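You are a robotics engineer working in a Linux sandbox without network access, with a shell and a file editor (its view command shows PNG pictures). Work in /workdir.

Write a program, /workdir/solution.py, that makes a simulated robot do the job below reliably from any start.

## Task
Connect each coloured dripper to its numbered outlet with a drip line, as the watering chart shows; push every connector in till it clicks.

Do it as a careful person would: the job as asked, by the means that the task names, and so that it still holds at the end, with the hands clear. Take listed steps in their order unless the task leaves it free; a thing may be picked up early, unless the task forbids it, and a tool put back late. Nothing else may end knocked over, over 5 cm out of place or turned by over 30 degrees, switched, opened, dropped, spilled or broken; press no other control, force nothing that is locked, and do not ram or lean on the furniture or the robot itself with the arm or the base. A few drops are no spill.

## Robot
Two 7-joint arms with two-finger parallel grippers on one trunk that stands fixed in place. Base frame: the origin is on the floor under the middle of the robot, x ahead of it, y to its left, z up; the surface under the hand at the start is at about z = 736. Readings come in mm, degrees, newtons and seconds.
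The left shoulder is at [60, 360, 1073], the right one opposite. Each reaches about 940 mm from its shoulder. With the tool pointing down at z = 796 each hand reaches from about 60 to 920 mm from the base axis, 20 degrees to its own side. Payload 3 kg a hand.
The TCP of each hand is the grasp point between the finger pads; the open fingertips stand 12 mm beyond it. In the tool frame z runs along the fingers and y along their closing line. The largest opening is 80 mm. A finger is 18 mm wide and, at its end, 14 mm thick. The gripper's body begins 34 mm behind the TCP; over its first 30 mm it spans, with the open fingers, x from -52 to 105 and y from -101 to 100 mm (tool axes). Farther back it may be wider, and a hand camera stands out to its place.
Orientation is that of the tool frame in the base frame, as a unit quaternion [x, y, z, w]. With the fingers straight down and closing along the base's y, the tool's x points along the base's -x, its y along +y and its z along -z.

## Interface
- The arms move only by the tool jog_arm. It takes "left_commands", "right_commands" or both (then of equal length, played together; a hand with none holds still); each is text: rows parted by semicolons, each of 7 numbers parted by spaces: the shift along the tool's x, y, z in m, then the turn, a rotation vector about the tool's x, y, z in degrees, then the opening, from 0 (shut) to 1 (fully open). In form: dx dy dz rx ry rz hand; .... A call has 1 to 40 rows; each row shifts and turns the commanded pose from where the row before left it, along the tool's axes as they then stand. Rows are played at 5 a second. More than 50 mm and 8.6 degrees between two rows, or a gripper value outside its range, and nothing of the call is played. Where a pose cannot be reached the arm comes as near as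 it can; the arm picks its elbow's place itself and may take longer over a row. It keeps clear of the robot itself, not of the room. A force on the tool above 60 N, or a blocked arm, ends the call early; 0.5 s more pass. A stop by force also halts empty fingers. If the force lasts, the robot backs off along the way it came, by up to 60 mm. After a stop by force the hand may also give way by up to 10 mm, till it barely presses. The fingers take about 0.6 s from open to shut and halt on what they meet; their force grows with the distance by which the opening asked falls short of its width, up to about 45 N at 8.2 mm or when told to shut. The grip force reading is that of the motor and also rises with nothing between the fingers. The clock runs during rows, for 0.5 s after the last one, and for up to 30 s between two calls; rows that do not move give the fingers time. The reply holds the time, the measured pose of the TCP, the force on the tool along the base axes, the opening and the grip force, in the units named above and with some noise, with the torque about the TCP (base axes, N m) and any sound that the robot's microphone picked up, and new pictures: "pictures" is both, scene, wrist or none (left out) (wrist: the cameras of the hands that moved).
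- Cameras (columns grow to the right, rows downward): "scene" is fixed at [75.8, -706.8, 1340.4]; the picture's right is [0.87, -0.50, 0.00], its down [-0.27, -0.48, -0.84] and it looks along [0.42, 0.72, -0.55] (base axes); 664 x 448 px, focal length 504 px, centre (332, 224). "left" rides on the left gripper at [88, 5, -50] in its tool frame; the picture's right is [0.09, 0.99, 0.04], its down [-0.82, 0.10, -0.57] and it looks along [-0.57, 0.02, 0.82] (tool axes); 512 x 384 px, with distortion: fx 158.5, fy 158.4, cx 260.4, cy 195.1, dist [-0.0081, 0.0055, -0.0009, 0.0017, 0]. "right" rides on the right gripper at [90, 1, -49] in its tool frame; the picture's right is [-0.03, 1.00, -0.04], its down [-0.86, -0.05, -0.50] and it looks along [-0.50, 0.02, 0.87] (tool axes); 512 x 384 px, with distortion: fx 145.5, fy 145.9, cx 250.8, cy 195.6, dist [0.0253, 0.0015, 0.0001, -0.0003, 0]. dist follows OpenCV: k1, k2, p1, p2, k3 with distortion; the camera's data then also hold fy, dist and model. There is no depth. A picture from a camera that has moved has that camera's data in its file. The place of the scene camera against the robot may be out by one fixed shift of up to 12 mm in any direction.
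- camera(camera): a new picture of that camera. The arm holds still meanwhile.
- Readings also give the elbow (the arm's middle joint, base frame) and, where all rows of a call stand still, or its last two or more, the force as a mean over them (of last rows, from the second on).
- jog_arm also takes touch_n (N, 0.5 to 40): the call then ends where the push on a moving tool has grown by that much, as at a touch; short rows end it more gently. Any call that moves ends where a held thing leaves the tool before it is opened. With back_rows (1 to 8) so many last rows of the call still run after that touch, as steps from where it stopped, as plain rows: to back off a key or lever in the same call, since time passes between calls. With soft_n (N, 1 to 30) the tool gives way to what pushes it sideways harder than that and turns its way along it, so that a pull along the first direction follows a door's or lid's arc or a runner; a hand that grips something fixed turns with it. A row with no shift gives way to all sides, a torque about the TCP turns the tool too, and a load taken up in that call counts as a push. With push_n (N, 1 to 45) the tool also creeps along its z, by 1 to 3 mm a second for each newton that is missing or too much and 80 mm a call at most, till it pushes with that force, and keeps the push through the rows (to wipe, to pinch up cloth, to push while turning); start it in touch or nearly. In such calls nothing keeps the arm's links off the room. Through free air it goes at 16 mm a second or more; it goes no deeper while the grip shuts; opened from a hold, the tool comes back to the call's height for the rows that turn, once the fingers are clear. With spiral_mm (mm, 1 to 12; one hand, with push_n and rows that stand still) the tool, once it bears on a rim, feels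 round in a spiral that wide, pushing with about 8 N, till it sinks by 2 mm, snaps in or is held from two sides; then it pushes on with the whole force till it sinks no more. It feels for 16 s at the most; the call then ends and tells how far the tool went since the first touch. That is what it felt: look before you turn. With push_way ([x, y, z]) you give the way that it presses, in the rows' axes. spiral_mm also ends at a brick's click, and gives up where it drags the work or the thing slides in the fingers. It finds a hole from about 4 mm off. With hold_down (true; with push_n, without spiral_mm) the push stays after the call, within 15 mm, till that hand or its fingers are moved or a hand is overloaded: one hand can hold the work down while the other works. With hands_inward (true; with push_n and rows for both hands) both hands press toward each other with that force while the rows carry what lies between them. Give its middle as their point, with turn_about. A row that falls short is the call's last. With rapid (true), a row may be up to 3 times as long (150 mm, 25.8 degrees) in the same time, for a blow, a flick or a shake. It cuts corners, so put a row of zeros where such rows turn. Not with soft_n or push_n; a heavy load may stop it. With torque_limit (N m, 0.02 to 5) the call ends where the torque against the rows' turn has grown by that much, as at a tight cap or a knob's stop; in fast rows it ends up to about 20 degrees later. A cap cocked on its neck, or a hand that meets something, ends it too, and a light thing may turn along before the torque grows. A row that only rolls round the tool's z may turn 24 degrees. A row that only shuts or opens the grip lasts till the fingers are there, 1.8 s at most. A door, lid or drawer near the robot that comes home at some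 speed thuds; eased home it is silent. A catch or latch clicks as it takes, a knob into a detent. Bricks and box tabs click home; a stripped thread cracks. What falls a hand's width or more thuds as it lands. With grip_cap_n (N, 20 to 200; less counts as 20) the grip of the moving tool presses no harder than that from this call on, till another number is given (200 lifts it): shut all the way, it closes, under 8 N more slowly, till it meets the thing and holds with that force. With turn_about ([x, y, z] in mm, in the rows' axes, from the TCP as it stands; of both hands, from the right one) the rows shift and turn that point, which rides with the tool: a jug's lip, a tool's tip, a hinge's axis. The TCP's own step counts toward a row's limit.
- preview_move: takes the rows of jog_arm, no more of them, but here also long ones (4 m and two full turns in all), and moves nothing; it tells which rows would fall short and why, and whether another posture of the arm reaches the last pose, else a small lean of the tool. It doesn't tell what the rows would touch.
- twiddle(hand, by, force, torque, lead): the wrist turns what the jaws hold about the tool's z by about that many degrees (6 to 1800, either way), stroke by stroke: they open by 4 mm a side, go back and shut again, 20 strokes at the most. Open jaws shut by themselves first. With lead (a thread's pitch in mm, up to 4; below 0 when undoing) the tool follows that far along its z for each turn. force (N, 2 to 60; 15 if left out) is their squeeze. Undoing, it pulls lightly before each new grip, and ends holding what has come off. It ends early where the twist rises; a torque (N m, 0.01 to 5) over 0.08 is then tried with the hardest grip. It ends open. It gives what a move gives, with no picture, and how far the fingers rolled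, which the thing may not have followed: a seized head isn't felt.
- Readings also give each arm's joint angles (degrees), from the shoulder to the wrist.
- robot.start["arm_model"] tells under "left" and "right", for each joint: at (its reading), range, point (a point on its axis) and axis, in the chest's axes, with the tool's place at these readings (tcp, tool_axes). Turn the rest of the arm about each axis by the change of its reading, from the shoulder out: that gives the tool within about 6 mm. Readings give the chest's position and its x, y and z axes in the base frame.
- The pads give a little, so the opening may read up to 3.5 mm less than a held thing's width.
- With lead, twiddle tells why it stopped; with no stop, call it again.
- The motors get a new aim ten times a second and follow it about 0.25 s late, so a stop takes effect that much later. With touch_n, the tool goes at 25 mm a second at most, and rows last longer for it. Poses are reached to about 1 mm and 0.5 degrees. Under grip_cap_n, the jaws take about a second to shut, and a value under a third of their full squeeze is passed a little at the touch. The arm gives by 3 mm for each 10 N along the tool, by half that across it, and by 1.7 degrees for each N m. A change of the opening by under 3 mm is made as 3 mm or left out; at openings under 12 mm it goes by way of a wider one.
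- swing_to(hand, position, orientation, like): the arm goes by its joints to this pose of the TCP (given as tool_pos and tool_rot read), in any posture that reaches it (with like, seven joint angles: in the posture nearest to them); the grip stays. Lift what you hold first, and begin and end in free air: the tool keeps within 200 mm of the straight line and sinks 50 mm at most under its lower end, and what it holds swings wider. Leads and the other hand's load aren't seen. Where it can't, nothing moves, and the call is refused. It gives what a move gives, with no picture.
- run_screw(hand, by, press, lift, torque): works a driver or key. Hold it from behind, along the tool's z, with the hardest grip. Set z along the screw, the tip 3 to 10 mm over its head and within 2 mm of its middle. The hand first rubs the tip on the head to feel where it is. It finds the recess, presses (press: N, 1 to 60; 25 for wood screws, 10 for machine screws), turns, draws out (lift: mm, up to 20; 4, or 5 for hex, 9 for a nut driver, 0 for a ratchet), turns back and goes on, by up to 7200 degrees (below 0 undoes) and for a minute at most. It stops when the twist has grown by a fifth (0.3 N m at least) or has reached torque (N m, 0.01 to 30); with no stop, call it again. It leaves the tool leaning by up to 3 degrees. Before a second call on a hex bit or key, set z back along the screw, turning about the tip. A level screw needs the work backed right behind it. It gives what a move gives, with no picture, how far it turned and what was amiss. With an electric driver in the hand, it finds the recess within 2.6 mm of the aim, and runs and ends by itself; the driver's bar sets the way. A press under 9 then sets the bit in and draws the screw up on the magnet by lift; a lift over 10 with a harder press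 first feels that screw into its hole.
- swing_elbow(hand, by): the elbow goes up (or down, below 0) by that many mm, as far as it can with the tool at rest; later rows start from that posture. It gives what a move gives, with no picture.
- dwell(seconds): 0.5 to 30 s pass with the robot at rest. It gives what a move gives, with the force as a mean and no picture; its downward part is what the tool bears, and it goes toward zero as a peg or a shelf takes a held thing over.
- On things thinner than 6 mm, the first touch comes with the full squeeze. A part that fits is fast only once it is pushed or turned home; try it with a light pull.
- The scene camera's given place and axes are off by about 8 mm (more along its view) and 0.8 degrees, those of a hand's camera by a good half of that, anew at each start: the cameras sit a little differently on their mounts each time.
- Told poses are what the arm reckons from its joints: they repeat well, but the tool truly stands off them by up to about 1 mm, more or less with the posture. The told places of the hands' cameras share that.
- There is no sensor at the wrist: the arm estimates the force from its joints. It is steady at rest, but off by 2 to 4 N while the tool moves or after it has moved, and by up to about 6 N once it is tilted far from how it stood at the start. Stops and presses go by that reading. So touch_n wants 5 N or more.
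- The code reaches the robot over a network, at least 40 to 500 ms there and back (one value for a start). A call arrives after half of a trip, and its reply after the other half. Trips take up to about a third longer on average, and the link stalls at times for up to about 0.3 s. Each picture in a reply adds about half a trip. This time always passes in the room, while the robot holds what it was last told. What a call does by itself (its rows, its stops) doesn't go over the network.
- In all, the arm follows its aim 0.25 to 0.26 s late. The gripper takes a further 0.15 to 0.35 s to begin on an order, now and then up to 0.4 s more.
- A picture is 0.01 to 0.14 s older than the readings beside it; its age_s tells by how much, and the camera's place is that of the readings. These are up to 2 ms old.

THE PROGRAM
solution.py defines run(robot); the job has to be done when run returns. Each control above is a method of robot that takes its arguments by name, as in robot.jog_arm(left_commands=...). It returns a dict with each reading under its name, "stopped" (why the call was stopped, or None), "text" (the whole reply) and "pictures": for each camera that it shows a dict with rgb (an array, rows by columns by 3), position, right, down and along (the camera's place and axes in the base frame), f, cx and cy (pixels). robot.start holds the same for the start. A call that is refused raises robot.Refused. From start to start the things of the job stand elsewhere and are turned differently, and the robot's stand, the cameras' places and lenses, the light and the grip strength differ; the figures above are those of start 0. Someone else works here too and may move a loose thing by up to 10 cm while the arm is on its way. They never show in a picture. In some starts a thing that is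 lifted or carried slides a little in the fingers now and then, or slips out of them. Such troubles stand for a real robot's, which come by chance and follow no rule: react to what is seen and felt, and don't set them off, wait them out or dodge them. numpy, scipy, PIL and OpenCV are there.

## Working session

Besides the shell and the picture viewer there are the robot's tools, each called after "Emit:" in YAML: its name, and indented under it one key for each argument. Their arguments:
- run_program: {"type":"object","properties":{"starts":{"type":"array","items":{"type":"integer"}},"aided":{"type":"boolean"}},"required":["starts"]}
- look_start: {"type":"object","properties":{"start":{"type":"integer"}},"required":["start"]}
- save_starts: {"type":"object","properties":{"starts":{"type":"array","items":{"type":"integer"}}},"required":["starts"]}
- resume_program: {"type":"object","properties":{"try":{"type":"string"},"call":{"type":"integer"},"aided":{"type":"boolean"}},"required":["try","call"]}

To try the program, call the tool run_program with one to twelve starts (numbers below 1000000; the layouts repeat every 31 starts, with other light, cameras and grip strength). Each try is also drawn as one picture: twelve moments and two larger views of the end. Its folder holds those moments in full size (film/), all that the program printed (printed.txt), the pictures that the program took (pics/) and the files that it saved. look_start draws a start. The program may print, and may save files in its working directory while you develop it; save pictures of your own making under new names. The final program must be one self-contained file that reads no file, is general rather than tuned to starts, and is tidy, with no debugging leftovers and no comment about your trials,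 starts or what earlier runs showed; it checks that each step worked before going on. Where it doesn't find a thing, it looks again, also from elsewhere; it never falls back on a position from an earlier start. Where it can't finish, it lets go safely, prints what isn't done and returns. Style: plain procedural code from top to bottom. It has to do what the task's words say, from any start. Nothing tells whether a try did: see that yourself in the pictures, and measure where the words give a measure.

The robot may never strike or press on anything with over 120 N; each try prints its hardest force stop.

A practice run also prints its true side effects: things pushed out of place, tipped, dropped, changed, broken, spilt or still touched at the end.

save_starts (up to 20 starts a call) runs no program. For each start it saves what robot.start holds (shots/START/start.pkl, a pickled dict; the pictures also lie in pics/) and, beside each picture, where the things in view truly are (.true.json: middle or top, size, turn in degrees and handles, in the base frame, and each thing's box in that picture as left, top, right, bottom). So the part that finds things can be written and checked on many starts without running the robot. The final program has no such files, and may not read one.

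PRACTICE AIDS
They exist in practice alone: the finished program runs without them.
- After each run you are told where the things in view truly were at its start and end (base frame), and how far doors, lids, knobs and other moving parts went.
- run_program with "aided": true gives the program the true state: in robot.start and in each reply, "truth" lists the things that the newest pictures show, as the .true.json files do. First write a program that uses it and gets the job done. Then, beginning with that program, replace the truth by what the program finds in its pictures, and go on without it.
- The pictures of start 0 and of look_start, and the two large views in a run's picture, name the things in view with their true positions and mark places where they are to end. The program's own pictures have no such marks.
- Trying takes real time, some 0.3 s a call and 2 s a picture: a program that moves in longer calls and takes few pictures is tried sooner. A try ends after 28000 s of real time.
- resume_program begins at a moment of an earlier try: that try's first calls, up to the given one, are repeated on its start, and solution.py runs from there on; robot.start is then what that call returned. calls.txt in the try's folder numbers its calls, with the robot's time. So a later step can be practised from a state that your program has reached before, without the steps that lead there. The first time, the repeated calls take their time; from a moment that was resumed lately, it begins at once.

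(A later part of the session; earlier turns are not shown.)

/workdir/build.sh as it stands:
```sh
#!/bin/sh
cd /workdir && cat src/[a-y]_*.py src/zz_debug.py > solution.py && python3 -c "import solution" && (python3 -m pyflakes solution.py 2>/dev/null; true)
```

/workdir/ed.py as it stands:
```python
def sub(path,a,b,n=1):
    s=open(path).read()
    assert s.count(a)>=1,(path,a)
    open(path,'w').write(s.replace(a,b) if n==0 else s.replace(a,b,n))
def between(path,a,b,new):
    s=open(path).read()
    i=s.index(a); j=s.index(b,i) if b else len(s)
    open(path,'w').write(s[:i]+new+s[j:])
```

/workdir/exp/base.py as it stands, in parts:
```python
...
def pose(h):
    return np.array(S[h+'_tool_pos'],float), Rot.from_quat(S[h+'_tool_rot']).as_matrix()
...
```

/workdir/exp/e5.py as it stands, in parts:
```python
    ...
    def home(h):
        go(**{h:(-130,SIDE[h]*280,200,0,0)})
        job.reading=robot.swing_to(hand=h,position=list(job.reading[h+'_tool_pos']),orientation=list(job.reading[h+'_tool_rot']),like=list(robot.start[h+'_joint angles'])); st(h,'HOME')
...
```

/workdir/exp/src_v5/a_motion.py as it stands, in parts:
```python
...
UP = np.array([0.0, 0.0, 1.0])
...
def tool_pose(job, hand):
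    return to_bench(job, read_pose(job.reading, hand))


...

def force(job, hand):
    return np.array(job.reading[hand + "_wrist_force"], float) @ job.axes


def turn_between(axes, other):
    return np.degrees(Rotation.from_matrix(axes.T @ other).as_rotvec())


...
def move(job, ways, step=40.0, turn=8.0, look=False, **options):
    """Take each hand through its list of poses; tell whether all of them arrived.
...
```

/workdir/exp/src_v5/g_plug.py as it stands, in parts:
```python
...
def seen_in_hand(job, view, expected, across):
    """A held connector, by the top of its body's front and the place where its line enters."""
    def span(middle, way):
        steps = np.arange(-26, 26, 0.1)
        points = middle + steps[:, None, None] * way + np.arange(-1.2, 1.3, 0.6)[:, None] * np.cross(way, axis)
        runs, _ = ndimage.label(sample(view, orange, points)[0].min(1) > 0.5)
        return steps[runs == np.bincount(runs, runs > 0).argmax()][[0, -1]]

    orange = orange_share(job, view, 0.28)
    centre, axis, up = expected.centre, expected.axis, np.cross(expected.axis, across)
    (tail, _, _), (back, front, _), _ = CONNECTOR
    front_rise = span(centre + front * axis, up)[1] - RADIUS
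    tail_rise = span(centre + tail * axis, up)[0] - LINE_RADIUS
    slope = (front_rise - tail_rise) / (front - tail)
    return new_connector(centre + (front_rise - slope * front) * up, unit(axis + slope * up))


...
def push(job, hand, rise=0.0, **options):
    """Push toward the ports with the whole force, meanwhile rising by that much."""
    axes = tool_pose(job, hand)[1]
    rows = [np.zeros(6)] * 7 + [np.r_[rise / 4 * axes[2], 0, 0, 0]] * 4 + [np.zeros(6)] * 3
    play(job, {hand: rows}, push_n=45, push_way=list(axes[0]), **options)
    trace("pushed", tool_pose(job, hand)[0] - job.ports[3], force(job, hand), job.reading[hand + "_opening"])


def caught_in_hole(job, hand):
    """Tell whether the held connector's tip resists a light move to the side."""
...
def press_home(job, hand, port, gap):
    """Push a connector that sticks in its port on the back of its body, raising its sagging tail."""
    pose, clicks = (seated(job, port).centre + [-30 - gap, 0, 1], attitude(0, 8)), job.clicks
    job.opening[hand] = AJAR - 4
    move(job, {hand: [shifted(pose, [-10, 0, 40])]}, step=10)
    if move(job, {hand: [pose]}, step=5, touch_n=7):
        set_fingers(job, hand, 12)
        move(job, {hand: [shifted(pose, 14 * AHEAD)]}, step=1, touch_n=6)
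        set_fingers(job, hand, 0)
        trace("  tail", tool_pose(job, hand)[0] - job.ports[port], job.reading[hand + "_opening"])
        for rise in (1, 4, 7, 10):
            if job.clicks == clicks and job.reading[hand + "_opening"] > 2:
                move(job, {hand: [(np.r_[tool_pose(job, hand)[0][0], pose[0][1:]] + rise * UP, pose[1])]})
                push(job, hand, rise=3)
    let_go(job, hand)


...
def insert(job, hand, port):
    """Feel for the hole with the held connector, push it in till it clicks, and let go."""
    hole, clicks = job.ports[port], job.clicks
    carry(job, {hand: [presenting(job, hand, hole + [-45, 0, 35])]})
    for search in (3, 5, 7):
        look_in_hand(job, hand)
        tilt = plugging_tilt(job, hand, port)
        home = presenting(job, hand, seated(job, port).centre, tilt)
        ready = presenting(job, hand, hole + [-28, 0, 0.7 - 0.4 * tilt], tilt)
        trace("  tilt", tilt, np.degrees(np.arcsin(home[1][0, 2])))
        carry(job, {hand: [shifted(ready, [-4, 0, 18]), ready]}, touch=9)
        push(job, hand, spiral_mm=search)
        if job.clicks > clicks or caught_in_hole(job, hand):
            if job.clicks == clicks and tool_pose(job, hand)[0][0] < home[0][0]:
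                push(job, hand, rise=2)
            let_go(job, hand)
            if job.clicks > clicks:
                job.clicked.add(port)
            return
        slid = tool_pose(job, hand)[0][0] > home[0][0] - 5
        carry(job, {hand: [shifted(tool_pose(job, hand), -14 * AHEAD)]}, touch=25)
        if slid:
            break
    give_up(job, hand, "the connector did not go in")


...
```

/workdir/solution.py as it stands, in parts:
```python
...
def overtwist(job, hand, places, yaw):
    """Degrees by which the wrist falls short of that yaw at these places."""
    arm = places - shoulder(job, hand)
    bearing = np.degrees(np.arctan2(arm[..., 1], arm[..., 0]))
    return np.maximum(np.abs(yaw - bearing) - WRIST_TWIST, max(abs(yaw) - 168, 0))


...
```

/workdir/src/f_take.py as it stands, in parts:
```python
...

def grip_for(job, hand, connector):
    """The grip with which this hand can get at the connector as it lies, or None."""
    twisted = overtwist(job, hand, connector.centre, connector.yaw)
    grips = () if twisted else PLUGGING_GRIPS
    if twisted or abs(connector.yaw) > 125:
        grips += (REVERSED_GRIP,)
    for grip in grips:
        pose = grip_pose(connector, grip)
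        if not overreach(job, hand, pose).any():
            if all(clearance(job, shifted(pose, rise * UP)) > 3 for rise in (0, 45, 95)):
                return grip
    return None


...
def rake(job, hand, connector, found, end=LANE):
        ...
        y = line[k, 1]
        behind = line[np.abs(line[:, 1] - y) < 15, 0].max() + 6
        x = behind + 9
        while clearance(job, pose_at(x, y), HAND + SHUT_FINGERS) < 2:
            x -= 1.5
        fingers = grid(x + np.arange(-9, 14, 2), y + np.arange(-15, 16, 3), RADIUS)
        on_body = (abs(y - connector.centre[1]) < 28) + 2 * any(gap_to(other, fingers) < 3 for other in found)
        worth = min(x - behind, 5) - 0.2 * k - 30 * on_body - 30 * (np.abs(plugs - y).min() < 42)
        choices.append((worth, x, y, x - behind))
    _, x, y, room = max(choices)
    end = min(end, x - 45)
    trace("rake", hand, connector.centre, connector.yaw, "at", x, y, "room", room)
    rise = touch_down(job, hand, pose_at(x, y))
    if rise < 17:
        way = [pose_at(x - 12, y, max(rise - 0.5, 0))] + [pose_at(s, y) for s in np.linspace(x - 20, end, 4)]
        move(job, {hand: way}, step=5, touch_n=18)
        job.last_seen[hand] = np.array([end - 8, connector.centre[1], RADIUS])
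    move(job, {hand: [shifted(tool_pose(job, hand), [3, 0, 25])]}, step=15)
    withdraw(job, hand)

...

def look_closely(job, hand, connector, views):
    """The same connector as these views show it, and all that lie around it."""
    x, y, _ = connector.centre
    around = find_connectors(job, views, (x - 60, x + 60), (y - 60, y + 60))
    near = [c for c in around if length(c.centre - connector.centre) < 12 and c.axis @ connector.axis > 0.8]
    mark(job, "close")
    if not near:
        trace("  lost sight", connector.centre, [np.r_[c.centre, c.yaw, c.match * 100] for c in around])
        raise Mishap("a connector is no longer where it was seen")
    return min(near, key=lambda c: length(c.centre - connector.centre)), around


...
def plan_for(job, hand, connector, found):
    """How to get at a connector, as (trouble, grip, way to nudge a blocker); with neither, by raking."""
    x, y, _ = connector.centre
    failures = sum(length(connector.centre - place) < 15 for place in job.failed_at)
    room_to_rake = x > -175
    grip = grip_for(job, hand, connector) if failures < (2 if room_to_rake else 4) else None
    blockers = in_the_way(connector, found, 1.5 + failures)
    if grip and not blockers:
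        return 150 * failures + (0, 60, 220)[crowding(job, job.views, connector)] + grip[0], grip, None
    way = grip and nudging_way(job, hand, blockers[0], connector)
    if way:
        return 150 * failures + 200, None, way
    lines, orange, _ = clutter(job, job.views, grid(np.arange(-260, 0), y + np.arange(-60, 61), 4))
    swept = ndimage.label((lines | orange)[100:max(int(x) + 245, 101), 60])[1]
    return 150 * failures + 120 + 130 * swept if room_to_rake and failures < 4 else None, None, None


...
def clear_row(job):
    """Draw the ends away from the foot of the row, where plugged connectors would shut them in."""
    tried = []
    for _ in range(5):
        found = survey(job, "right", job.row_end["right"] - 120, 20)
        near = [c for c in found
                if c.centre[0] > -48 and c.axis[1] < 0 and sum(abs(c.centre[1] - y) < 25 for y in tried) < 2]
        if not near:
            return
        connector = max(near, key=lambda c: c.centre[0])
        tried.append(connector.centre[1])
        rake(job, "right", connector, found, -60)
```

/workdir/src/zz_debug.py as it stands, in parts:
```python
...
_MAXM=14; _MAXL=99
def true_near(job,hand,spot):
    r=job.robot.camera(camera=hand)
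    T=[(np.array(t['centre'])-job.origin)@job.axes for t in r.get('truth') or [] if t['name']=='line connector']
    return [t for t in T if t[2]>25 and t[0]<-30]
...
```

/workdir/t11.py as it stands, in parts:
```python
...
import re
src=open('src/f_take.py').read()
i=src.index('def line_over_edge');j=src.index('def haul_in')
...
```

```bash
cd /workdir && cp -r src exp/src_v6 && python3 - <<'EOF'
from ed import *
F='src/f_take.py'; G='src/g_plug.py'
between('src/a_motion.py','def force(','def turn_between(','')
sub('src/zz_debug.py','def true_near(','def force(job,hand): return np.array(job.reading[hand+"_wrist_force"],float)@job.axes\ndef true_near(')
sub(F,"choices.append((worth, x, y, x - behind))\n    _, x, y, room = max(choices)","choices.append((worth, x, y))\n    _, x, y = max(choices)")
sub(F,', x, y, "room", room)',', x, y)')
sub(F,"look_closely(job, hand, ","look_closely(job, ",0)
sub(G,"(back, front, _)","(_, front, _)")
sub(F,'''def grip_for(job, hand, connector):
    """The grip with which this hand can get at the connector as it lies, or None."""
    twisted = overtwist(job, hand, connector.centre, connector.yaw)
''','''def grip_for(job, hand, connector, failures):
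    """The grip with which this hand can get at the connector as it lies, or None."""
    twisted = overtwist(job, hand, connector.centre, connector.yaw) or (failures == 2 and abs(connector.yaw) > 50)
''')
sub(F,"grip = grip_for(job, hand, connector) if","grip = grip_for(job, hand, connector, failures) if")
sub(F,'''        near = [c for c in found
                if c.centre[0] > -48 and c.axis[1] < 0 and sum(abs(c.centre[1] - y) < 25 for y in tried) < 2]
''','''        near = [c for c in found if c.centre[0] > -48 and c.axis[1] < 0
                and sum(abs(c.centre[1] - y) < 25 for y in tried) < 2]
''')
sub(G,'''            if job.clicks == clicks and job.reading[hand + "_opening"] > 2:
                move(job, {hand: [(np.r_[tool_pose(job, hand)[0][0], pose[0][1:]] + rise * UP, pose[1])]})
                push(job, hand, rise=3)
''','''            if job.reading[hand + "_opening"] < 2:
                break
            move(job, {hand: [(np.r_[tool_pose(job, hand)[0][0], pose[0][1:]] + rise * UP, pose[1])]})
            push(job, hand, rise=3)
            if job.clicks > clicks:
                break
''')
sub(G,'''        if job.clicks > clicks or caught_in_hole(job, hand):
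            if job.clicks == clicks and tool_pose(job, hand)[0][0] < home[0][0]:
''','''        snapped_in = job.clicks > clicks
        if snapped_in or caught_in_hole(job, hand):
            if not snapped_in and tool_pose(job, hand)[0][0] < home[0][0]:
''')
EOF
./build.sh; python3 final.py; python3 -c "import solution"; grep -n '#\|"""' solution.py | grep -v '^[0-9]*:# ----' | cut -d: -f2- | sed 's/^ *//' | grep -i "start\|tri\|run\|earlier\|test\|debug"; cp solution.py exp/final_v1.py
cat > verify.py <<'EOF'
"""check the printed true end state: pair distances, collinearity, heights"""
import re,sys,glob,os,numpy as np
for run in sys.argv[1:]:
    print(run,[f for f in os.listdir(run)])
EOF
python3 verify.py runs/032_start127; head -c 600 runs/032_start127/printed.txt
```

```text
1639 lines; long: [] []
"""A step did not work and has to be tried afresh."""
TRUNK_ROOM = 210.0              # a wrist that is this far ahead of the shoulders clears the trunk
"""Place and yaw to pinch a line that runs off the front edge in the last survey; None if none does."""
"""Take the loose connector of the greatest worth on that stretch; tell whether that worked.
DROOP = 40.0                    # how far a held line runs on before it hangs straight down
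runs/032_start127 ['film', 'calls.txt', 'solution.py', 'trace.txt', 'printed.txt', 'pics', 'log.pkl', 'film.png']
white: a connector is out of reach
All five drippers are connected.
```

Emit:
run_program:
  starts: [310,311,312,313,314,315,316,317,318,319,320,321]
  aided: false

```text
start 310: the program ran to its end; ended at 1359 s after 569 calls; force stops 0; side effects: none; picture: runs/033_start310/film.png
truly, at the start (base frame, mm): drip line middle [351.0, 42.0, 737.0]; line connector middle [340.0, 301.0, 744.0], turned -18.0 degrees; line connector middle [395.0, -218.0, 744.0], turned 174.0 degrees; drip line middle [431.0, -88.0, 738.0]; line connector middle [384.0, 170.0, 744.0], turned -5.0 degrees; line connector middle [392.0, -335.0, 744.0], turned 145.0 degrees; drip line middle [547.0, -66.0, 739.0]; line connector middle [569.0, 202.0, 744.0], turned -3.0 degrees; line connector middle [536.0, -336.0, 744.0], turned 179.0 degrees; drip line middle [496.0, -152.0, 740.0]; line connector middle [455.0, 102.0, 744.0], turned 32.0 degrees; line connector middle [484.0, -415.0, 744.0], turned -166.0 degrees; drip line middle [527.0, 2.0, 742.0]; line connector middle [504.0, 250.0, 744.0], turned 33.0 degrees; line connector middle [496.0, -250.0, 744.0], turned -5.0 degrees; potted aster middle [711.0, -221.0, 838.0], turned -29.0 degrees
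truly, at the end (base frame, mm): drip line middle [475.0, 173.0, 751.0]; line connector middle [590.0, 3.0, 776.0], turned -93.0 degrees; drip line middle [471.0, 78.0, 752.0]; line connector middle [588.0, 248.0, 776.0], turned -89.0 degrees; line connector middle [591.0, -77.0, 776.0], turned -93.0 degrees; drip line middle [466.0, -183.0, 753.0]; line connector middle [592.0, -322.0, 776.0], turned -88.0 degrees; line connector middle [590.0, -37.0, 776.0], turned -90.0 degrees; drip line middle [461.0, 15.0, 752.0]; line connector middle [589.0, 148.0, 776.0], turned -89.0 degrees; line connector middle [591.0, -117.0, 776.0], turned -92.0 degrees; drip line middle [465.0, -96.0, 753.0]; line connector middle [591.0, -222.0, 776.0], turned 90.0 degrees; line connector middle [589.0, 43.0, 776.0], turned 92.0 degrees; potted aster middle [702.0, 357.0, 823.0], turned -100.0 degrees; baby pumpkin middle [481.0, -767.0, 755.0], turned -90.0 degrees
All five drippers are connected.

start 311: the program ran to its end; ended at 1511 s after 686 calls; force stops 0; side effects: none; picture: runs/033_start311/film.png
truly, at the start (base frame, mm): drip line middle [351.0, 83.0, 734.0]; line connector middle [344.0, 354.0, 740.0], turned 2.0 degrees; line connector middle [352.0, -187.0, 740.0], turned -180.0 degrees; drip line middle [412.0, -127.0, 736.0]; line connector middle [399.0, 138.0, 740.0], turned 15.0 degrees; line connector middle [390.0, -396.0, 740.0], turned 168.0 degrees; drip line middle [412.0, 103.0, 734.0]; line connector middle [437.0, 364.0, 740.0], turned -26.0 degrees; line connector middle [425.0, -166.0, 740.0], turned -173.0 degrees; drip line middle [474.0, -20.0, 734.0]; line connector middle [478.0, 234.0, 740.0], turned 22.0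 degrees; line connector middle [468.0, -274.0, 740.0], turned -157.0 degrees; drip line middle [527.0, 39.0, 734.0]; line connector middle [495.0, 287.0, 740.0], turned 38.0 degrees; line connector middle [525.0, -221.0, 740.0], turned -160.0 degrees; potted aster middle [676.0, 275.0, 820.0], turned -106.0 degrees
truly, at the end (base frame, mm): drip line middle [448.0, 180.0, 748.0]; line connector middle [551.0, 369.0, 772.0], turned -86.0 degrees; line connector middle [568.0, 25.0, 772.0], turned -89.0 degrees; drip line middle [444.0, -76.0, 749.0]; line connector middle [580.0, -200.0, 772.0], turned 91.0 degrees; line connector middle [566.0, 65.0, 771.0], turned 98.0 degrees; drip line middle [440.0, 22.0, 748.0]; line connector middle [561.0, 170.0, 772.0], turned -85.0 degrees; line connector middle [574.0, -95.0, 772.0], turned 94.0 degrees; drip line middle [447.0, 91.0, 748.0]; line connector middle [556.0, 270.0, 771.0], turned -85.0 degrees; line connector middle [572.0, -55.0, 772.0], turned -92.0 degrees; drip line middle [452.0, -167.0, 749.0]; line connector middle [585.0, -300.0, 772.0], turned 92.0 degrees; line connector middle [570.0, -15.0, 772.0], turned 85.0 degrees; potted aster middle [661.0, 384.0, 819.0], turned -95.0 degrees
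port yellow: a hand could not bring its connector where it should go
yellow: port yellow is empty
All five drippers are connected.

start 312: the program ran to its end; ended at 1605 s after 758 calls; force stops 0; side effects: none; picture: runs/033_start312/film.png
truly, at the start (base frame, mm): drip line middle [494.0, 207.0, 735.0]; line connector middle [407.0, 456.0, 740.0], turned 29.0 degrees; line connector middle [565.0, -44.0, 741.0], turned -150.0 degrees; drip line middle [363.0, 129.0, 735.0]; line connector middle [367.0, 383.0, 740.0], turned -28.0 degrees; line connector middle [444.0, -120.0, 740.0], turned 174.0 degrees; drip line middle [457.0, 163.0, 736.0]; line connector middle [496.0, 423.0, 740.0], turned -36.0 degrees; line connector middle [485.0, -101.0, 740.0], turned -158.0 degrees; drip line middle [502.0, 84.0, 738.0]; line connector middle [412.0, 335.0, 740.0], turned 15.0 degrees; line connector middle [512.0, -179.0, 740.0], turned 168.0 degrees; drip line middle [554.0, 66.0, 735.0]; line connector middle [555.0, 334.0, 740.0], turned 13.0 degrees; line connector middle [583.0, -202.0, 740.0], turned -170.0 degrees; potted aster middle [682.0, 363.0, 820.0], turned -129.0 degrees
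truly, at the end (base frame, mm): drip line middle [468.0, -2.0, 748.0]; line connector middle [582.0, 148.0, 772.0], turned -77.0 degrees; line connector middle [608.0, -116.0, 772.0], turned -86.0 degrees; drip line middle [462.0, 165.0, 749.0]; line connector middle [561.0, 351.0, 772.0], turned -84.0 degrees; line connector middle [594.0, 28.0, 772.0], turned -88.0 degrees; drip line middle [458.0, 257.0, 748.0]; line connector middle [586.0, 108.0, 772.0], turned -85.0 degrees; drip line middle [458.0, 101.0, 748.0]; line connector middle [571.0, 252.0, 772.0], turned 95.0 degrees; line connector middle [597.0, -12.0, 772.0], turned 97.0 degrees; drip line middle [479.0, -90.0, 750.0]; line connector middle [618.0, -216.0, 772.0], turned -85.0 degrees; line connector middle [589.0, 67.0, 772.0], turned -85.0 degrees; potted aster middle [663.0, 471.0, 819.0], turned -103.0 degrees; baby pumpkin middle [550.0, -670.0, 751.0], turned -84.0 degrees
All five drippers are connected.

start 313: the program ran to its end; ended at 1627 s after 720 calls; force stops 0; side effects: none; picture: runs/033_start313/film.png
truly, at the start (base frame, mm): drip line middle [260.0, 57.0, 741.0]; line connector middle [296.0, 312.0, 746.0], turned -33.0 degrees; line connector middle [283.0, -210.0, 746.0], turned -176.0 degrees; drip line middle [370.0, -65.0, 741.0]; line connector middle [287.0, 173.0, 746.0], turned 39.0 degrees; line connector middle [330.0, -322.0, 746.0], turned 164.0 degrees; drip line middle [450.0, 183.0, 742.0]; line connector middle [392.0, 436.0, 746.0], turned -132.0 degrees; line connector middle [483.0, -84.0, 746.0], turned -3.0 degrees; drip line middle [439.0, -26.0, 742.0]; line connector middle [446.0, 244.0, 747.0], turned -41.0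 degrees; line connector middle [433.0, -297.0, 746.0], turned 178.0 degrees; drip line middle [423.0, 72.0, 741.0]; line connector middle [426.0, 342.0, 747.0], turned -30.0 degrees; line connector middle [422.0, -199.0, 746.0], turned 179.0 degrees; potted aster middle [600.0, 145.0, 835.0], turned -47.0 degrees
truly, at the end (base frame, mm): drip line middle [382.0, 167.0, 754.0]; line connector middle [489.0, 352.0, 778.0], turned -87.0 degrees; line connector middle [497.0, 7.0, 778.0], turned -93.0 degrees; drip line middle [377.0, 83.0, 754.0]; line connector middle [491.0, 252.0, 778.0], turned -88.0 degrees; line connector middle [499.0, -73.0, 778.0], turned -92.0 degrees; drip line middle [370.0, 13.0, 753.0]; line connector middle [494.0, 152.0, 778.0], turned 85.0 degrees; line connector middle [500.0, -113.0, 778.0], turned 95.0 degrees; drip line middle [376.0, -183.0, 756.0]; line connector middle [505.0, -318.0, 779.0], turned 97.0 degrees; line connector middle [498.0, -33.0, 778.0], turned -86.0 degrees; drip line middle [372.0, -93.0, 755.0]; line connector middle [503.0, -218.0, 778.0], turned -88.0 degrees; line connector middle [496.0, 47.0, 778.0], turned -90.0 degrees; potted aster middle [600.0, 363.0, 825.0], turned -64.0 degrees
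All five drippers are connected.

start 314: the program ran to its end; ended at 1742 s after 687 calls; force stops 0; side effects: none; picture: runs/033_start314/film.png
truly, at the start (base frame, mm): drip line middle [297.0, 129.0, 747.0]; line connector middle [257.0, 391.0, 751.0], turned -175.0 degrees; line connector middle [430.0, -86.0, 752.0], turned 40.0 degrees; drip line middle [313.0, 17.0, 746.0]; line connector middle [307.0, 287.0, 751.0], turned -1.0 degrees; line connector middle [298.0, -252.0, 751.0], turned 179.0 degrees; drip line middle [470.0, 159.0, 746.0]; line connector middle [410.0, 413.0, 751.0], turned 34.0 degrees; line connector middle [481.0, -107.0, 751.0], turned -161.0 degrees; drip line middle [446.0, -42.0, 746.0]; line connector middle [448.0, 228.0, 751.0], turned 0.0 degrees; line connector middle [438.0, -313.0, 751.0], turned 178.0 degrees; drip line middle [380.0, -2.0, 747.0]; line connector middle [383.0, 250.0, 751.0], turned -42.0 degrees; line connector middle [500.0, -233.0, 752.0], turned -125.0 degrees; potted aster middle [636.0, -286.0, 831.0], turned -63.0 degrees
truly, at the end (base frame, mm): drip line middle [379.0, 100.0, 760.0]; line connector middle [484.0, 274.0, 783.0], turned -85.0 degrees; line connector middle [512.0, -49.0, 783.0], turned -85.0 degrees; drip line middle [380.0, 180.0, 758.0]; line connector middle [475.0, 374.0, 783.0], turned -84.0 degrees; line connector middle [504.0, 30.0, 783.0], turned -94.0 degrees; drip line middle [397.0, -166.0, 762.0]; line connector middle [534.0, -293.0, 783.0], turned -85.0 degrees; line connector middle [508.0, -10.0, 783.0], turned -84.0 degrees; drip line middle [378.0, 24.0, 760.0]; line connector middle [492.0, 175.0, 783.0], turned -84.0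 degrees; line connector middle [515.0, -90.0, 783.0], turned -86.0 degrees; drip line middle [387.0, -78.0, 759.0]; line connector middle [525.0, -194.0, 783.0], turned -84.0 degrees; line connector middle [501.0, 70.0, 783.0], turned -90.0 degrees; potted aster middle [596.0, 392.0, 830.0], turned -102.0 degrees
All five drippers are connected.

start 315: the program ran to its end; ended at 1284 s after 554 calls; force stops 0; side effects: none; picture: runs/033_start315/film.png
truly, at the start (base frame, mm): drip line middle [374.0, 93.0, 740.0]; line connector middle [367.0, 362.0, 746.0], turned 5.0 degrees; line connector middle [387.0, -176.0, 746.0], turned -168.0 degrees; drip line middle [485.0, -130.0, 741.0]; line connector middle [455.0, 137.0, 746.0], turned -2.0 degrees; line connector middle [506.0, -396.0, 746.0], turned 164.0 degrees; drip line middle [487.0, 151.0, 742.0]; line connector middle [450.0, 417.0, 746.0], turned 3.0 degrees; line connector middle [465.0, -109.0, 747.0], turned 162.0 degrees; drip line middle [498.0, -38.0, 743.0]; line connector middle [534.0, 229.0, 746.0], turned -180.0 degrees; line connector middle [462.0, -303.0, 746.0], turned -15.0 degrees; drip line middle [523.0, 48.0, 740.0]; line connector middle [538.0, 314.0, 746.0], turned 164.0 degrees; line connector middle [526.0, -222.0, 746.0], turned 1.0 degrees; potted aster middle [654.0, -218.0, 840.0], turned -61.0 degrees
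truly, at the end (base frame, mm): drip line middle [438.0, 164.0, 753.0]; line connector middle [557.0, 342.0, 778.0], turned -91.0 degrees; line connector middle [544.0, -3.0, 777.0], turned -98.0 degrees; drip line middle [419.0, -3.0, 754.0]; line connector middle [550.0, 142.0, 778.0], turned -92.0 degrees; line connector middle [541.0, -123.0, 778.0], turned 89.0 degrees; drip line middle [429.0, 76.0, 755.0]; line connector middle [553.0, 242.0, 778.0], turned -92.0 degrees; line connector middle [542.0, -83.0, 778.0], turned -93.0 degrees; drip line middle [413.0, -186.0, 755.0]; line connector middle [533.0, -328.0, 778.0], turned 88.0 degrees; line connector middle [543.0, -43.0, 778.0], turned 90.0 degrees; drip line middle [414.0, -99.0, 755.0]; line connector middle [537.0, -228.0, 778.0], turned 87.0 degrees; line connector middle [546.0, 37.0, 777.0], turned 91.0 degrees; baby pumpkin middle [404.0, -768.0, 757.0], turned -92.0 degrees
All five drippers are connected.

start 316: the program ran to its end; ended at 1247 s after 536 calls; force stops 0; side effects: none; picture: runs/033_start316/film.png
truly, at the start (base frame, mm): drip line middle [381.0, 34.0, 736.0]; line connector middle [419.0, 288.0, 741.0], turned -26.0 degrees; line connector middle [428.0, -229.0, 741.0], turned -168.0 degrees; drip line middle [440.0, -115.0, 736.0]; line connector middle [430.0, 156.0, 741.0], turned 2.0 degrees; line connector middle [446.0, -385.0, 741.0], turned -179.0 degrees; drip line middle [463.0, 46.0, 736.0]; line connector middle [440.0, 316.0, 741.0], turned 5.0 degrees; line connector middle [480.0, -224.0, 741.0], turned -176.0 degrees; drip line middle [569.0, -121.0, 736.0]; line connector middle [542.0, 147.0, 741.0], turned -173.0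 degrees; line connector middle [637.0, -378.0, 741.0], turned 28.0 degrees; drip line middle [557.0, 117.0, 737.0]; line connector middle [574.0, 387.0, 741.0], turned -8.0 degrees; line connector middle [535.0, -151.0, 741.0], turned 178.0 degrees; potted aster middle [733.0, -180.0, 835.0], turned -121.0 degrees
truly, at the end (base frame, mm): drip line middle [477.0, -71.0, 750.0]; line connector middle [614.0, -192.0, 773.0], turned 96.0 degrees; line connector middle [596.0, 73.0, 773.0], turned -109.0 degrees; drip line middle [477.0, 96.0, 750.0]; line connector middle [582.0, 277.0, 773.0], turned 91.0 degrees; line connector middle [604.0, -47.0, 773.0], turned 94.0 degrees; drip line middle [474.0, 192.0, 748.0]; line connector middle [575.0, 377.0, 773.0], turned -85.0 degrees; line connector middle [599.0, 33.0, 773.0], turned -89.0 degrees; drip line middle [486.0, -160.0, 752.0]; line connector middle [621.0, -291.0, 773.0], turned 94.0 degrees; line connector middle [601.0, -7.0, 773.0], turned 95.0 degrees; drip line middle [470.0, 35.0, 750.0]; line connector middle [589.0, 178.0, 773.0], turned -86.0 degrees; line connector middle [607.0, -87.0, 773.0], turned -86.0 degrees; potted aster middle [697.0, 388.0, 820.0], turned -106.0 degrees
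All five drippers are connected.

start 317: the program ran to its end; ended at 1804 s after 807 calls; force stops 0; side effects: none; picture: runs/033_start317/film.png
truly, at the start (base frame, mm): drip line middle [327.0, 191.0, 733.0]; line connector middle [378.0, 435.0, 739.0], turned -38.0 degrees; line connector middle [410.0, -54.0, 739.0], turned -150.0 degrees; drip line middle [476.0, -63.0, 734.0]; line connector middle [402.0, 197.0, 739.0], turned 16.0 degrees; line connector middle [546.0, -325.0, 739.0], turned -165.0 degrees; drip line middle [469.0, 246.0, 734.0]; line connector middle [466.0, 515.0, 739.0], turned -173.0 degrees; line connector middle [502.0, -21.0, 739.0], turned 12.0 degrees; drip line middle [543.0, 14.0, 736.0]; line connector middle [431.0, 251.0, 740.0], turned 13.0 degrees; line connector middle [555.0, -235.0, 739.0], turned 161.0 degrees; drip line middle [532.0, 123.0, 734.0]; line connector middle [484.0, 388.0, 739.0], turned 18.0 degrees; line connector middle [543.0, -145.0, 739.0], turned 165.0 degrees; potted aster middle [705.0, -115.0, 834.0], turned -77.0 degrees
truly, at the end (base frame, mm): drip line middle [473.0, -31.0, 750.0]; line connector middle [600.0, -125.0, 771.0], turned -78.0 degrees; line connector middle [577.0, 140.0, 771.0], turned -87.0 degrees; drip line middle [470.0, 239.0, 748.0]; line connector middle [552.0, 444.0, 771.0], turned -83.0 degrees; line connector middle [581.0, 100.0, 771.0], turned -91.0 degrees; drip line middle [457.0, 170.0, 746.0]; line connector middle [560.0, 344.0, 771.0], turned -83.0 degrees; line connector middle [588.0, 20.0, 771.0], turned 98.0 degrees; drip line middle [456.0, 109.0, 754.0]; line connector middle [569.0, 244.0, 771.0], turned -86.0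 degrees; line connector middle [592.0, -20.0, 771.0], turned -85.0 degrees; drip line middle [472.0, -96.0, 749.0]; line connector middle [609.0, -224.0, 772.0], turned 95.0 degrees; line connector middle [584.0, 60.0, 772.0], turned -78.0 degrees; potted aster middle [659.0, 466.0, 818.0], turned -149.0 degrees
blue: a hand could not bring its connector where it should go
blue: a connector is no longer where it was seen
green: the fingers did not get down beside the connector
green: the fingers did not get down beside the connector
green: the fingers did not get down beside the connector
All five drippers are connected.

start 318: the program ran to its end; ended at 1371 s after 582 calls; force stops 0; side effects: none; picture: runs/033_start318/film.png
truly, at the start (base frame, mm): drip line middle [444.0, 75.0, 749.0]; line connector middle [498.0, 327.0, 755.0], turned -36.0 degrees; line connector middle [368.0, -168.0, 755.0], turned 140.0 degrees; drip line middle [478.0, -63.0, 750.0]; line connector middle [535.0, 195.0, 755.0], turned -6.0 degrees; line connector middle [339.0, -285.0, 755.0], turned 135.0 degrees; drip line middle [490.0, 29.0, 749.0]; line connector middle [521.0, 288.0, 755.0], turned 31.0 degrees; line connector middle [412.0, -225.0, 755.0], turned 145.0 degrees; drip line middle [597.0, -110.0, 749.0]; line connector middle [638.0, 153.0, 755.0], turned -22.0 degrees; line connector middle [540.0, -372.0, 755.0], turned 165.0 degrees; drip line middle [554.0, 56.0, 749.0]; line connector middle [576.0, 324.0, 755.0], turned -1.0 degrees; line connector middle [497.0, -205.0, 755.0], turned 157.0 degrees; potted aster middle [691.0, -269.0, 849.0], turned -119.0 degrees
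truly, at the end (base frame, mm): drip line middle [518.0, -1.0, 764.0]; line connector middle [677.0, 112.0, 787.0], turned -103.0 degrees; line connector middle [614.0, -145.0, 787.0], turned -105.0 degrees; drip line middle [476.0, -179.0, 765.0]; line connector middle [564.0, -344.0, 787.0], turned -107.0 degrees; line connector middle [632.0, -68.0, 787.0], turned -103.0 degrees; drip line middle [497.0, -86.0, 764.0]; line connector middle [588.0, -247.0, 787.0], turned -101.0 degrees; line connector middle [652.0, 10.0, 787.0], turned -114.0 degrees; drip line middle [546.0, 68.0, 763.0]; line connector middle [701.0, 209.0, 787.0], turned -102.0 degrees; line connector middle [623.0, -106.0, 787.0], turned -108.0 degrees; drip line middle [574.0, 162.0, 762.0]; line connector middle [726.0, 306.0, 787.0], turned -103.0 degrees; line connector middle [642.0, -29.0, 787.0], turned -108.0 degrees; potted aster middle [836.0, 285.0, 834.0], turned -161.0 degrees
All five drippers are connected.

start 319: the program ran to its end; ended at 1479 s after 607 calls; force stops 0; side effects: none; picture: runs/033_start319/film.png
truly, at the start (base frame, mm): drip line middle [511.0, 156.0, 738.0]; line connector middle [555.0, 414.0, 742.0], turned -32.0 degrees; line connector middle [567.0, -101.0, 742.0], turned -148.0 degrees; drip line middle [512.0, -29.0, 736.0]; line connector middle [562.0, 232.0, 742.0], turned 7.0 degrees; line connector middle [461.0, -288.0, 742.0], turned -176.0 degrees; drip line middle [618.0, 53.0, 736.0]; line connector middle [624.0, 320.0, 742.0], turned -1.0 degrees; line connector middle [536.0, -193.0, 742.0], turned 140.0 degrees; drip line middle [675.0, -74.0, 736.0]; line connector middle [736.0, 187.0, 742.0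], turned -22.0 degrees; line connector middle [626.0, -339.0, 742.0], turned 166.0 degrees; drip line middle [687.0, 80.0, 738.0]; line connector middle [694.0, 350.0, 742.0], turned -2.0 degrees; line connector middle [649.0, -185.0, 742.0], turned 158.0 degrees; potted aster middle [765.0, -254.0, 836.0], turned -90.0 degrees
truly, at the end (base frame, mm): drip line middle [617.0, 163.0, 750.0]; line connector middle [759.0, 323.0, 773.0], turned -99.0 degrees; line connector middle [701.0, -17.0, 773.0], turned -101.0 degrees; drip line middle [597.0, 71.0, 751.0]; line connector middle [742.0, 224.0, 774.0], turned -99.0 degrees; line connector middle [687.0, -96.0, 774.0], turned -107.0 degrees; drip line middle [558.0, -92.0, 751.0]; line connector middle [663.0, -239.0, 774.0], turned 69.0 degrees; line connector middle [707.0, 23.0, 773.0], turned -106.0 degrees; drip line middle [575.0, 6.0, 750.0]; line connector middle [725.0, 126.0, 773.0], turned -99.0 degrees; line connector middle [681.0, -135.0, 774.0], turned -106.0 degrees; drip line middle [546.0, -178.0, 753.0]; line connector middle [646.0, -337.0, 774.0], turned 79.0 degrees; line connector middle [694.0, -57.0, 774.0], turned 82.0 degrees; potted aster middle [863.0, 308.0, 821.0], turned -103.0 degrees
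green: the fingers did not get down beside the connector
green: the fingers did not get down beside the connector
All five drippers are connected.

start 320: the program ran to its end; ended at 1447 s after 600 calls; force stops 0; side effects: none; picture: runs/033_start320/film.png
truly, at the start (base frame, mm): drip line middle [347.0, 194.0, 752.0]; line connector middle [284.0, 456.0, 757.0], turned 16.0 degrees; line connector middle [412.0, -68.0, 757.0], turned -159.0 degrees; drip line middle [421.0, 101.0, 752.0]; line connector middle [372.0, 367.0, 757.0], turned 6.0 degrees; line connector middle [469.0, -165.0, 757.0], turned -170.0 degrees; drip line middle [441.0, 281.0, 753.0]; line connector middle [504.0, 537.0, 758.0], turned -5.0 degrees; line connector middle [471.0, 30.0, 758.0], turned -117.0 degrees; drip line middle [566.0, 131.0, 752.0]; line connector middle [534.0, 396.0, 757.0], turned 7.0 degrees; line connector middle [545.0, -118.0, 758.0], turned 167.0 degrees; drip line middle [527.0, 241.0, 752.0]; line connector middle [524.0, 512.0, 757.0], turned -4.0 degrees; line connector middle [537.0, -29.0, 757.0], turned -178.0 degrees; potted aster middle [748.0, -166.0, 837.0], turned -42.0 degrees
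truly, at the end (base frame, mm): drip line middle [439.0, 302.0, 765.0]; line connector middle [525.0, 491.0, 789.0], turned -80.0 degrees; line connector middle [577.0, 150.0, 789.0], turned -86.0 degrees; drip line middle [481.0, -52.0, 767.0]; line connector middle [626.0, -171.0, 790.0], turned 106.0 degrees; line connector middle [583.0, 110.0, 790.0], turned -83.0 degrees; drip line middle [448.0, 215.0, 765.0]; line connector middle [540.0, 392.0, 789.0], turned -78.0 degrees; line connector middle [589.0, 71.0, 789.0], turned -85.0 degrees; drip line middle [465.0, 46.0, 766.0]; line connector middle [611.0, -73.0, 790.0], turned 95.0 degrees; line connector middle [570.0, 190.0, 789.0], turned -88.0 degrees; drip line middle [450.0, 134.0, 766.0]; line connector middle [555.0, 293.0, 789.0], turned -80.0 degrees; line connector middle [595.0, 31.0, 789.0], turned -85.0 degrees; potted aster middle [640.0, 522.0, 837.0], turned -80.0 degrees
red: the fingers did not get down beside the connector
All five drippers are connected.

start 321: the simulator could not run this start; take another
```

```bash
cd /workdir && cat > verify.py <<'EOF'
import numpy as np,sys
# each line: start: pairs 'x y z x y z' parted by ';' (copied from the printed true end state)
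Y={'red':385,'yellow':285,'blue':185,1:80,2:40,3:0,4:-40,5:-80,'white':-185,'green':-285}
want={frozenset(p) for p in (('white',1),('red',2),('green',3),('yellow',4),('blue',5))}
for row in sys.stdin:
    s,r=row.split(':'); lines=[np.array(p.split(),float).reshape(-1,3) for p in r.split(';')]
    P=np.concatenate(lines); c=P.mean(0); u=np.linalg.svd((P-c)[:,:2])[2]; a=u[0]*np.sign(u[0][1]); n=np.array([a[1],-a[0]])
    y0=((P-c)[:,:2]@a).min()+285
    name=lambda p:min(Y,key=lambda k:abs(Y[k]-((p-c)[:2]@a-y0)))
    err=max(abs(Y[name(p)]-((p-c)[:2]@a-y0)) for p in P)
    got={frozenset(map(name,l)) for l in lines}
    print(s,'pairs ok' if got==want else ('others ok, listed alone:',[set(g) for g in got-want]),'along %.1f'%err,'depth %.1f..%.1f'%(((P-c)[:,:2]@n).min(),((P-c)[:,:2]@n).max()),'z spread',np.ptp(P[:,2]))
EOF
python3 verify.py <<'EOF'
310:590 3 776;588 248 776 591 -77 776;592 -322 776 590 -37 776;589 148 776 591 -117 776;591 -222 776 589 43 776
311:551 369 772 568 25 772;580 -200 772 566 65 771;561 170 772 574 -95 772;556 270 771 572 -55 772;585 -300 772 570 -15 772
312:582 148 772 608 -116 772;561 351 772 594 28 772;586 108 772;571 252 772 597 -12 772;618 -216 772 589 67 772
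313:489 352 778 497 7 778;491 252 778 499 -73 778;494 152 778 500 -113 778;505 -318 779 498 -33 778;503 -218 778 496 47 778
314:484 274 783 512 -49 783;475 374 783 504 30 783;534 -293 783 508 -10 783;492 175 783 515 -90 783;525 -194 783 501 70 783
315:557 342 778 544 -3 777;550 142 778 541 -123 778;553 242 778 542 -83 778;533 -328 778 543 -43 778;537 -228 778 546 37 777
316:614 -192 773 596 73 773;582 277 773 604 -47 773;575 377 773 599 33 773;621 -291 773 601 -7 773;589 178 773 607 -87 773
317:600 -125 771 577 140 771;552 444 771 581 100 771;560 344 771 588 20 771;569 244 771 592 -20 771;609 -224 772 584 60 772
318:677 112 787 614 -145 787;564 -344 787 632 -68 787;588 -247 787 652 10 787;701 209 787 623 -106 787;726 306 787 642 -29 787
319:759 323 773 701 -17 773;742 224 774 687 -96 774;663 -239 774 707 23 773;725 126 773 681 -135 774;646 -337 774 694 -57 774
320:525 491 789 577 150 789;626 -171 790 583 110 790;540 392 789 589 71 789;611 -73 790 570 190 789;555 293 789 595 31 789
EOF
ls runs/033_start310/pics | grep png | tail -11 | tr '\n' ' '; python3 - <<'EOF'
import cv2,glob,numpy as np
ims=[]
for s in (310,312):
    f=sorted(glob.glob(f'/workdir/runs/033_start{s}/pics/*.png'))[-10]
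    ims.append(cv2.resize(cv2.imread(f)[20:260,100:420],None,fx=2,fy=2,interpolation=cv2.INTER_CUBIC))
cv2.imwrite('/workdir/v/red_ends.png',np.hstack(ims))
EOF
```

```text
310 ('others ok, listed alone:', [{2}]) along 0.0 depth -0.6..0.6 z spread 0.0
311 pairs ok along 0.7 depth -0.3..0.4 z spread 1.0
312 ('others ok, listed alone:', [{2}]) along 0.8 depth -0.6..0.5 z spread 0.0
313 pairs ok along 0.2 depth -0.2..0.4 z spread 1.0
314 pairs ok along 1.1 depth -0.9..0.7 z spread 0.0
315 pairs ok along 0.4 depth -0.7..0.6 z spread 1.0
316 pairs ok along 0.8 depth -0.4..0.3 z spread 0.0
317 pairs ok along 0.6 depth -0.6..0.7 z spread 1.0
318 pairs ok along 0.7 depth -0.5..0.6 z spread 0.0
319 pairs ok along 0.9 depth -0.6..0.4 z spread 1.0
320 pairs ok along 0.9 depth -0.7..0.2 z spread 1.0
597_right.png 604_left.png 606_left.png 608_left.png 609_left.png 610_left.png 619_right.png 620_right.png 621_right.png 622_right.png 623_right.png 
```

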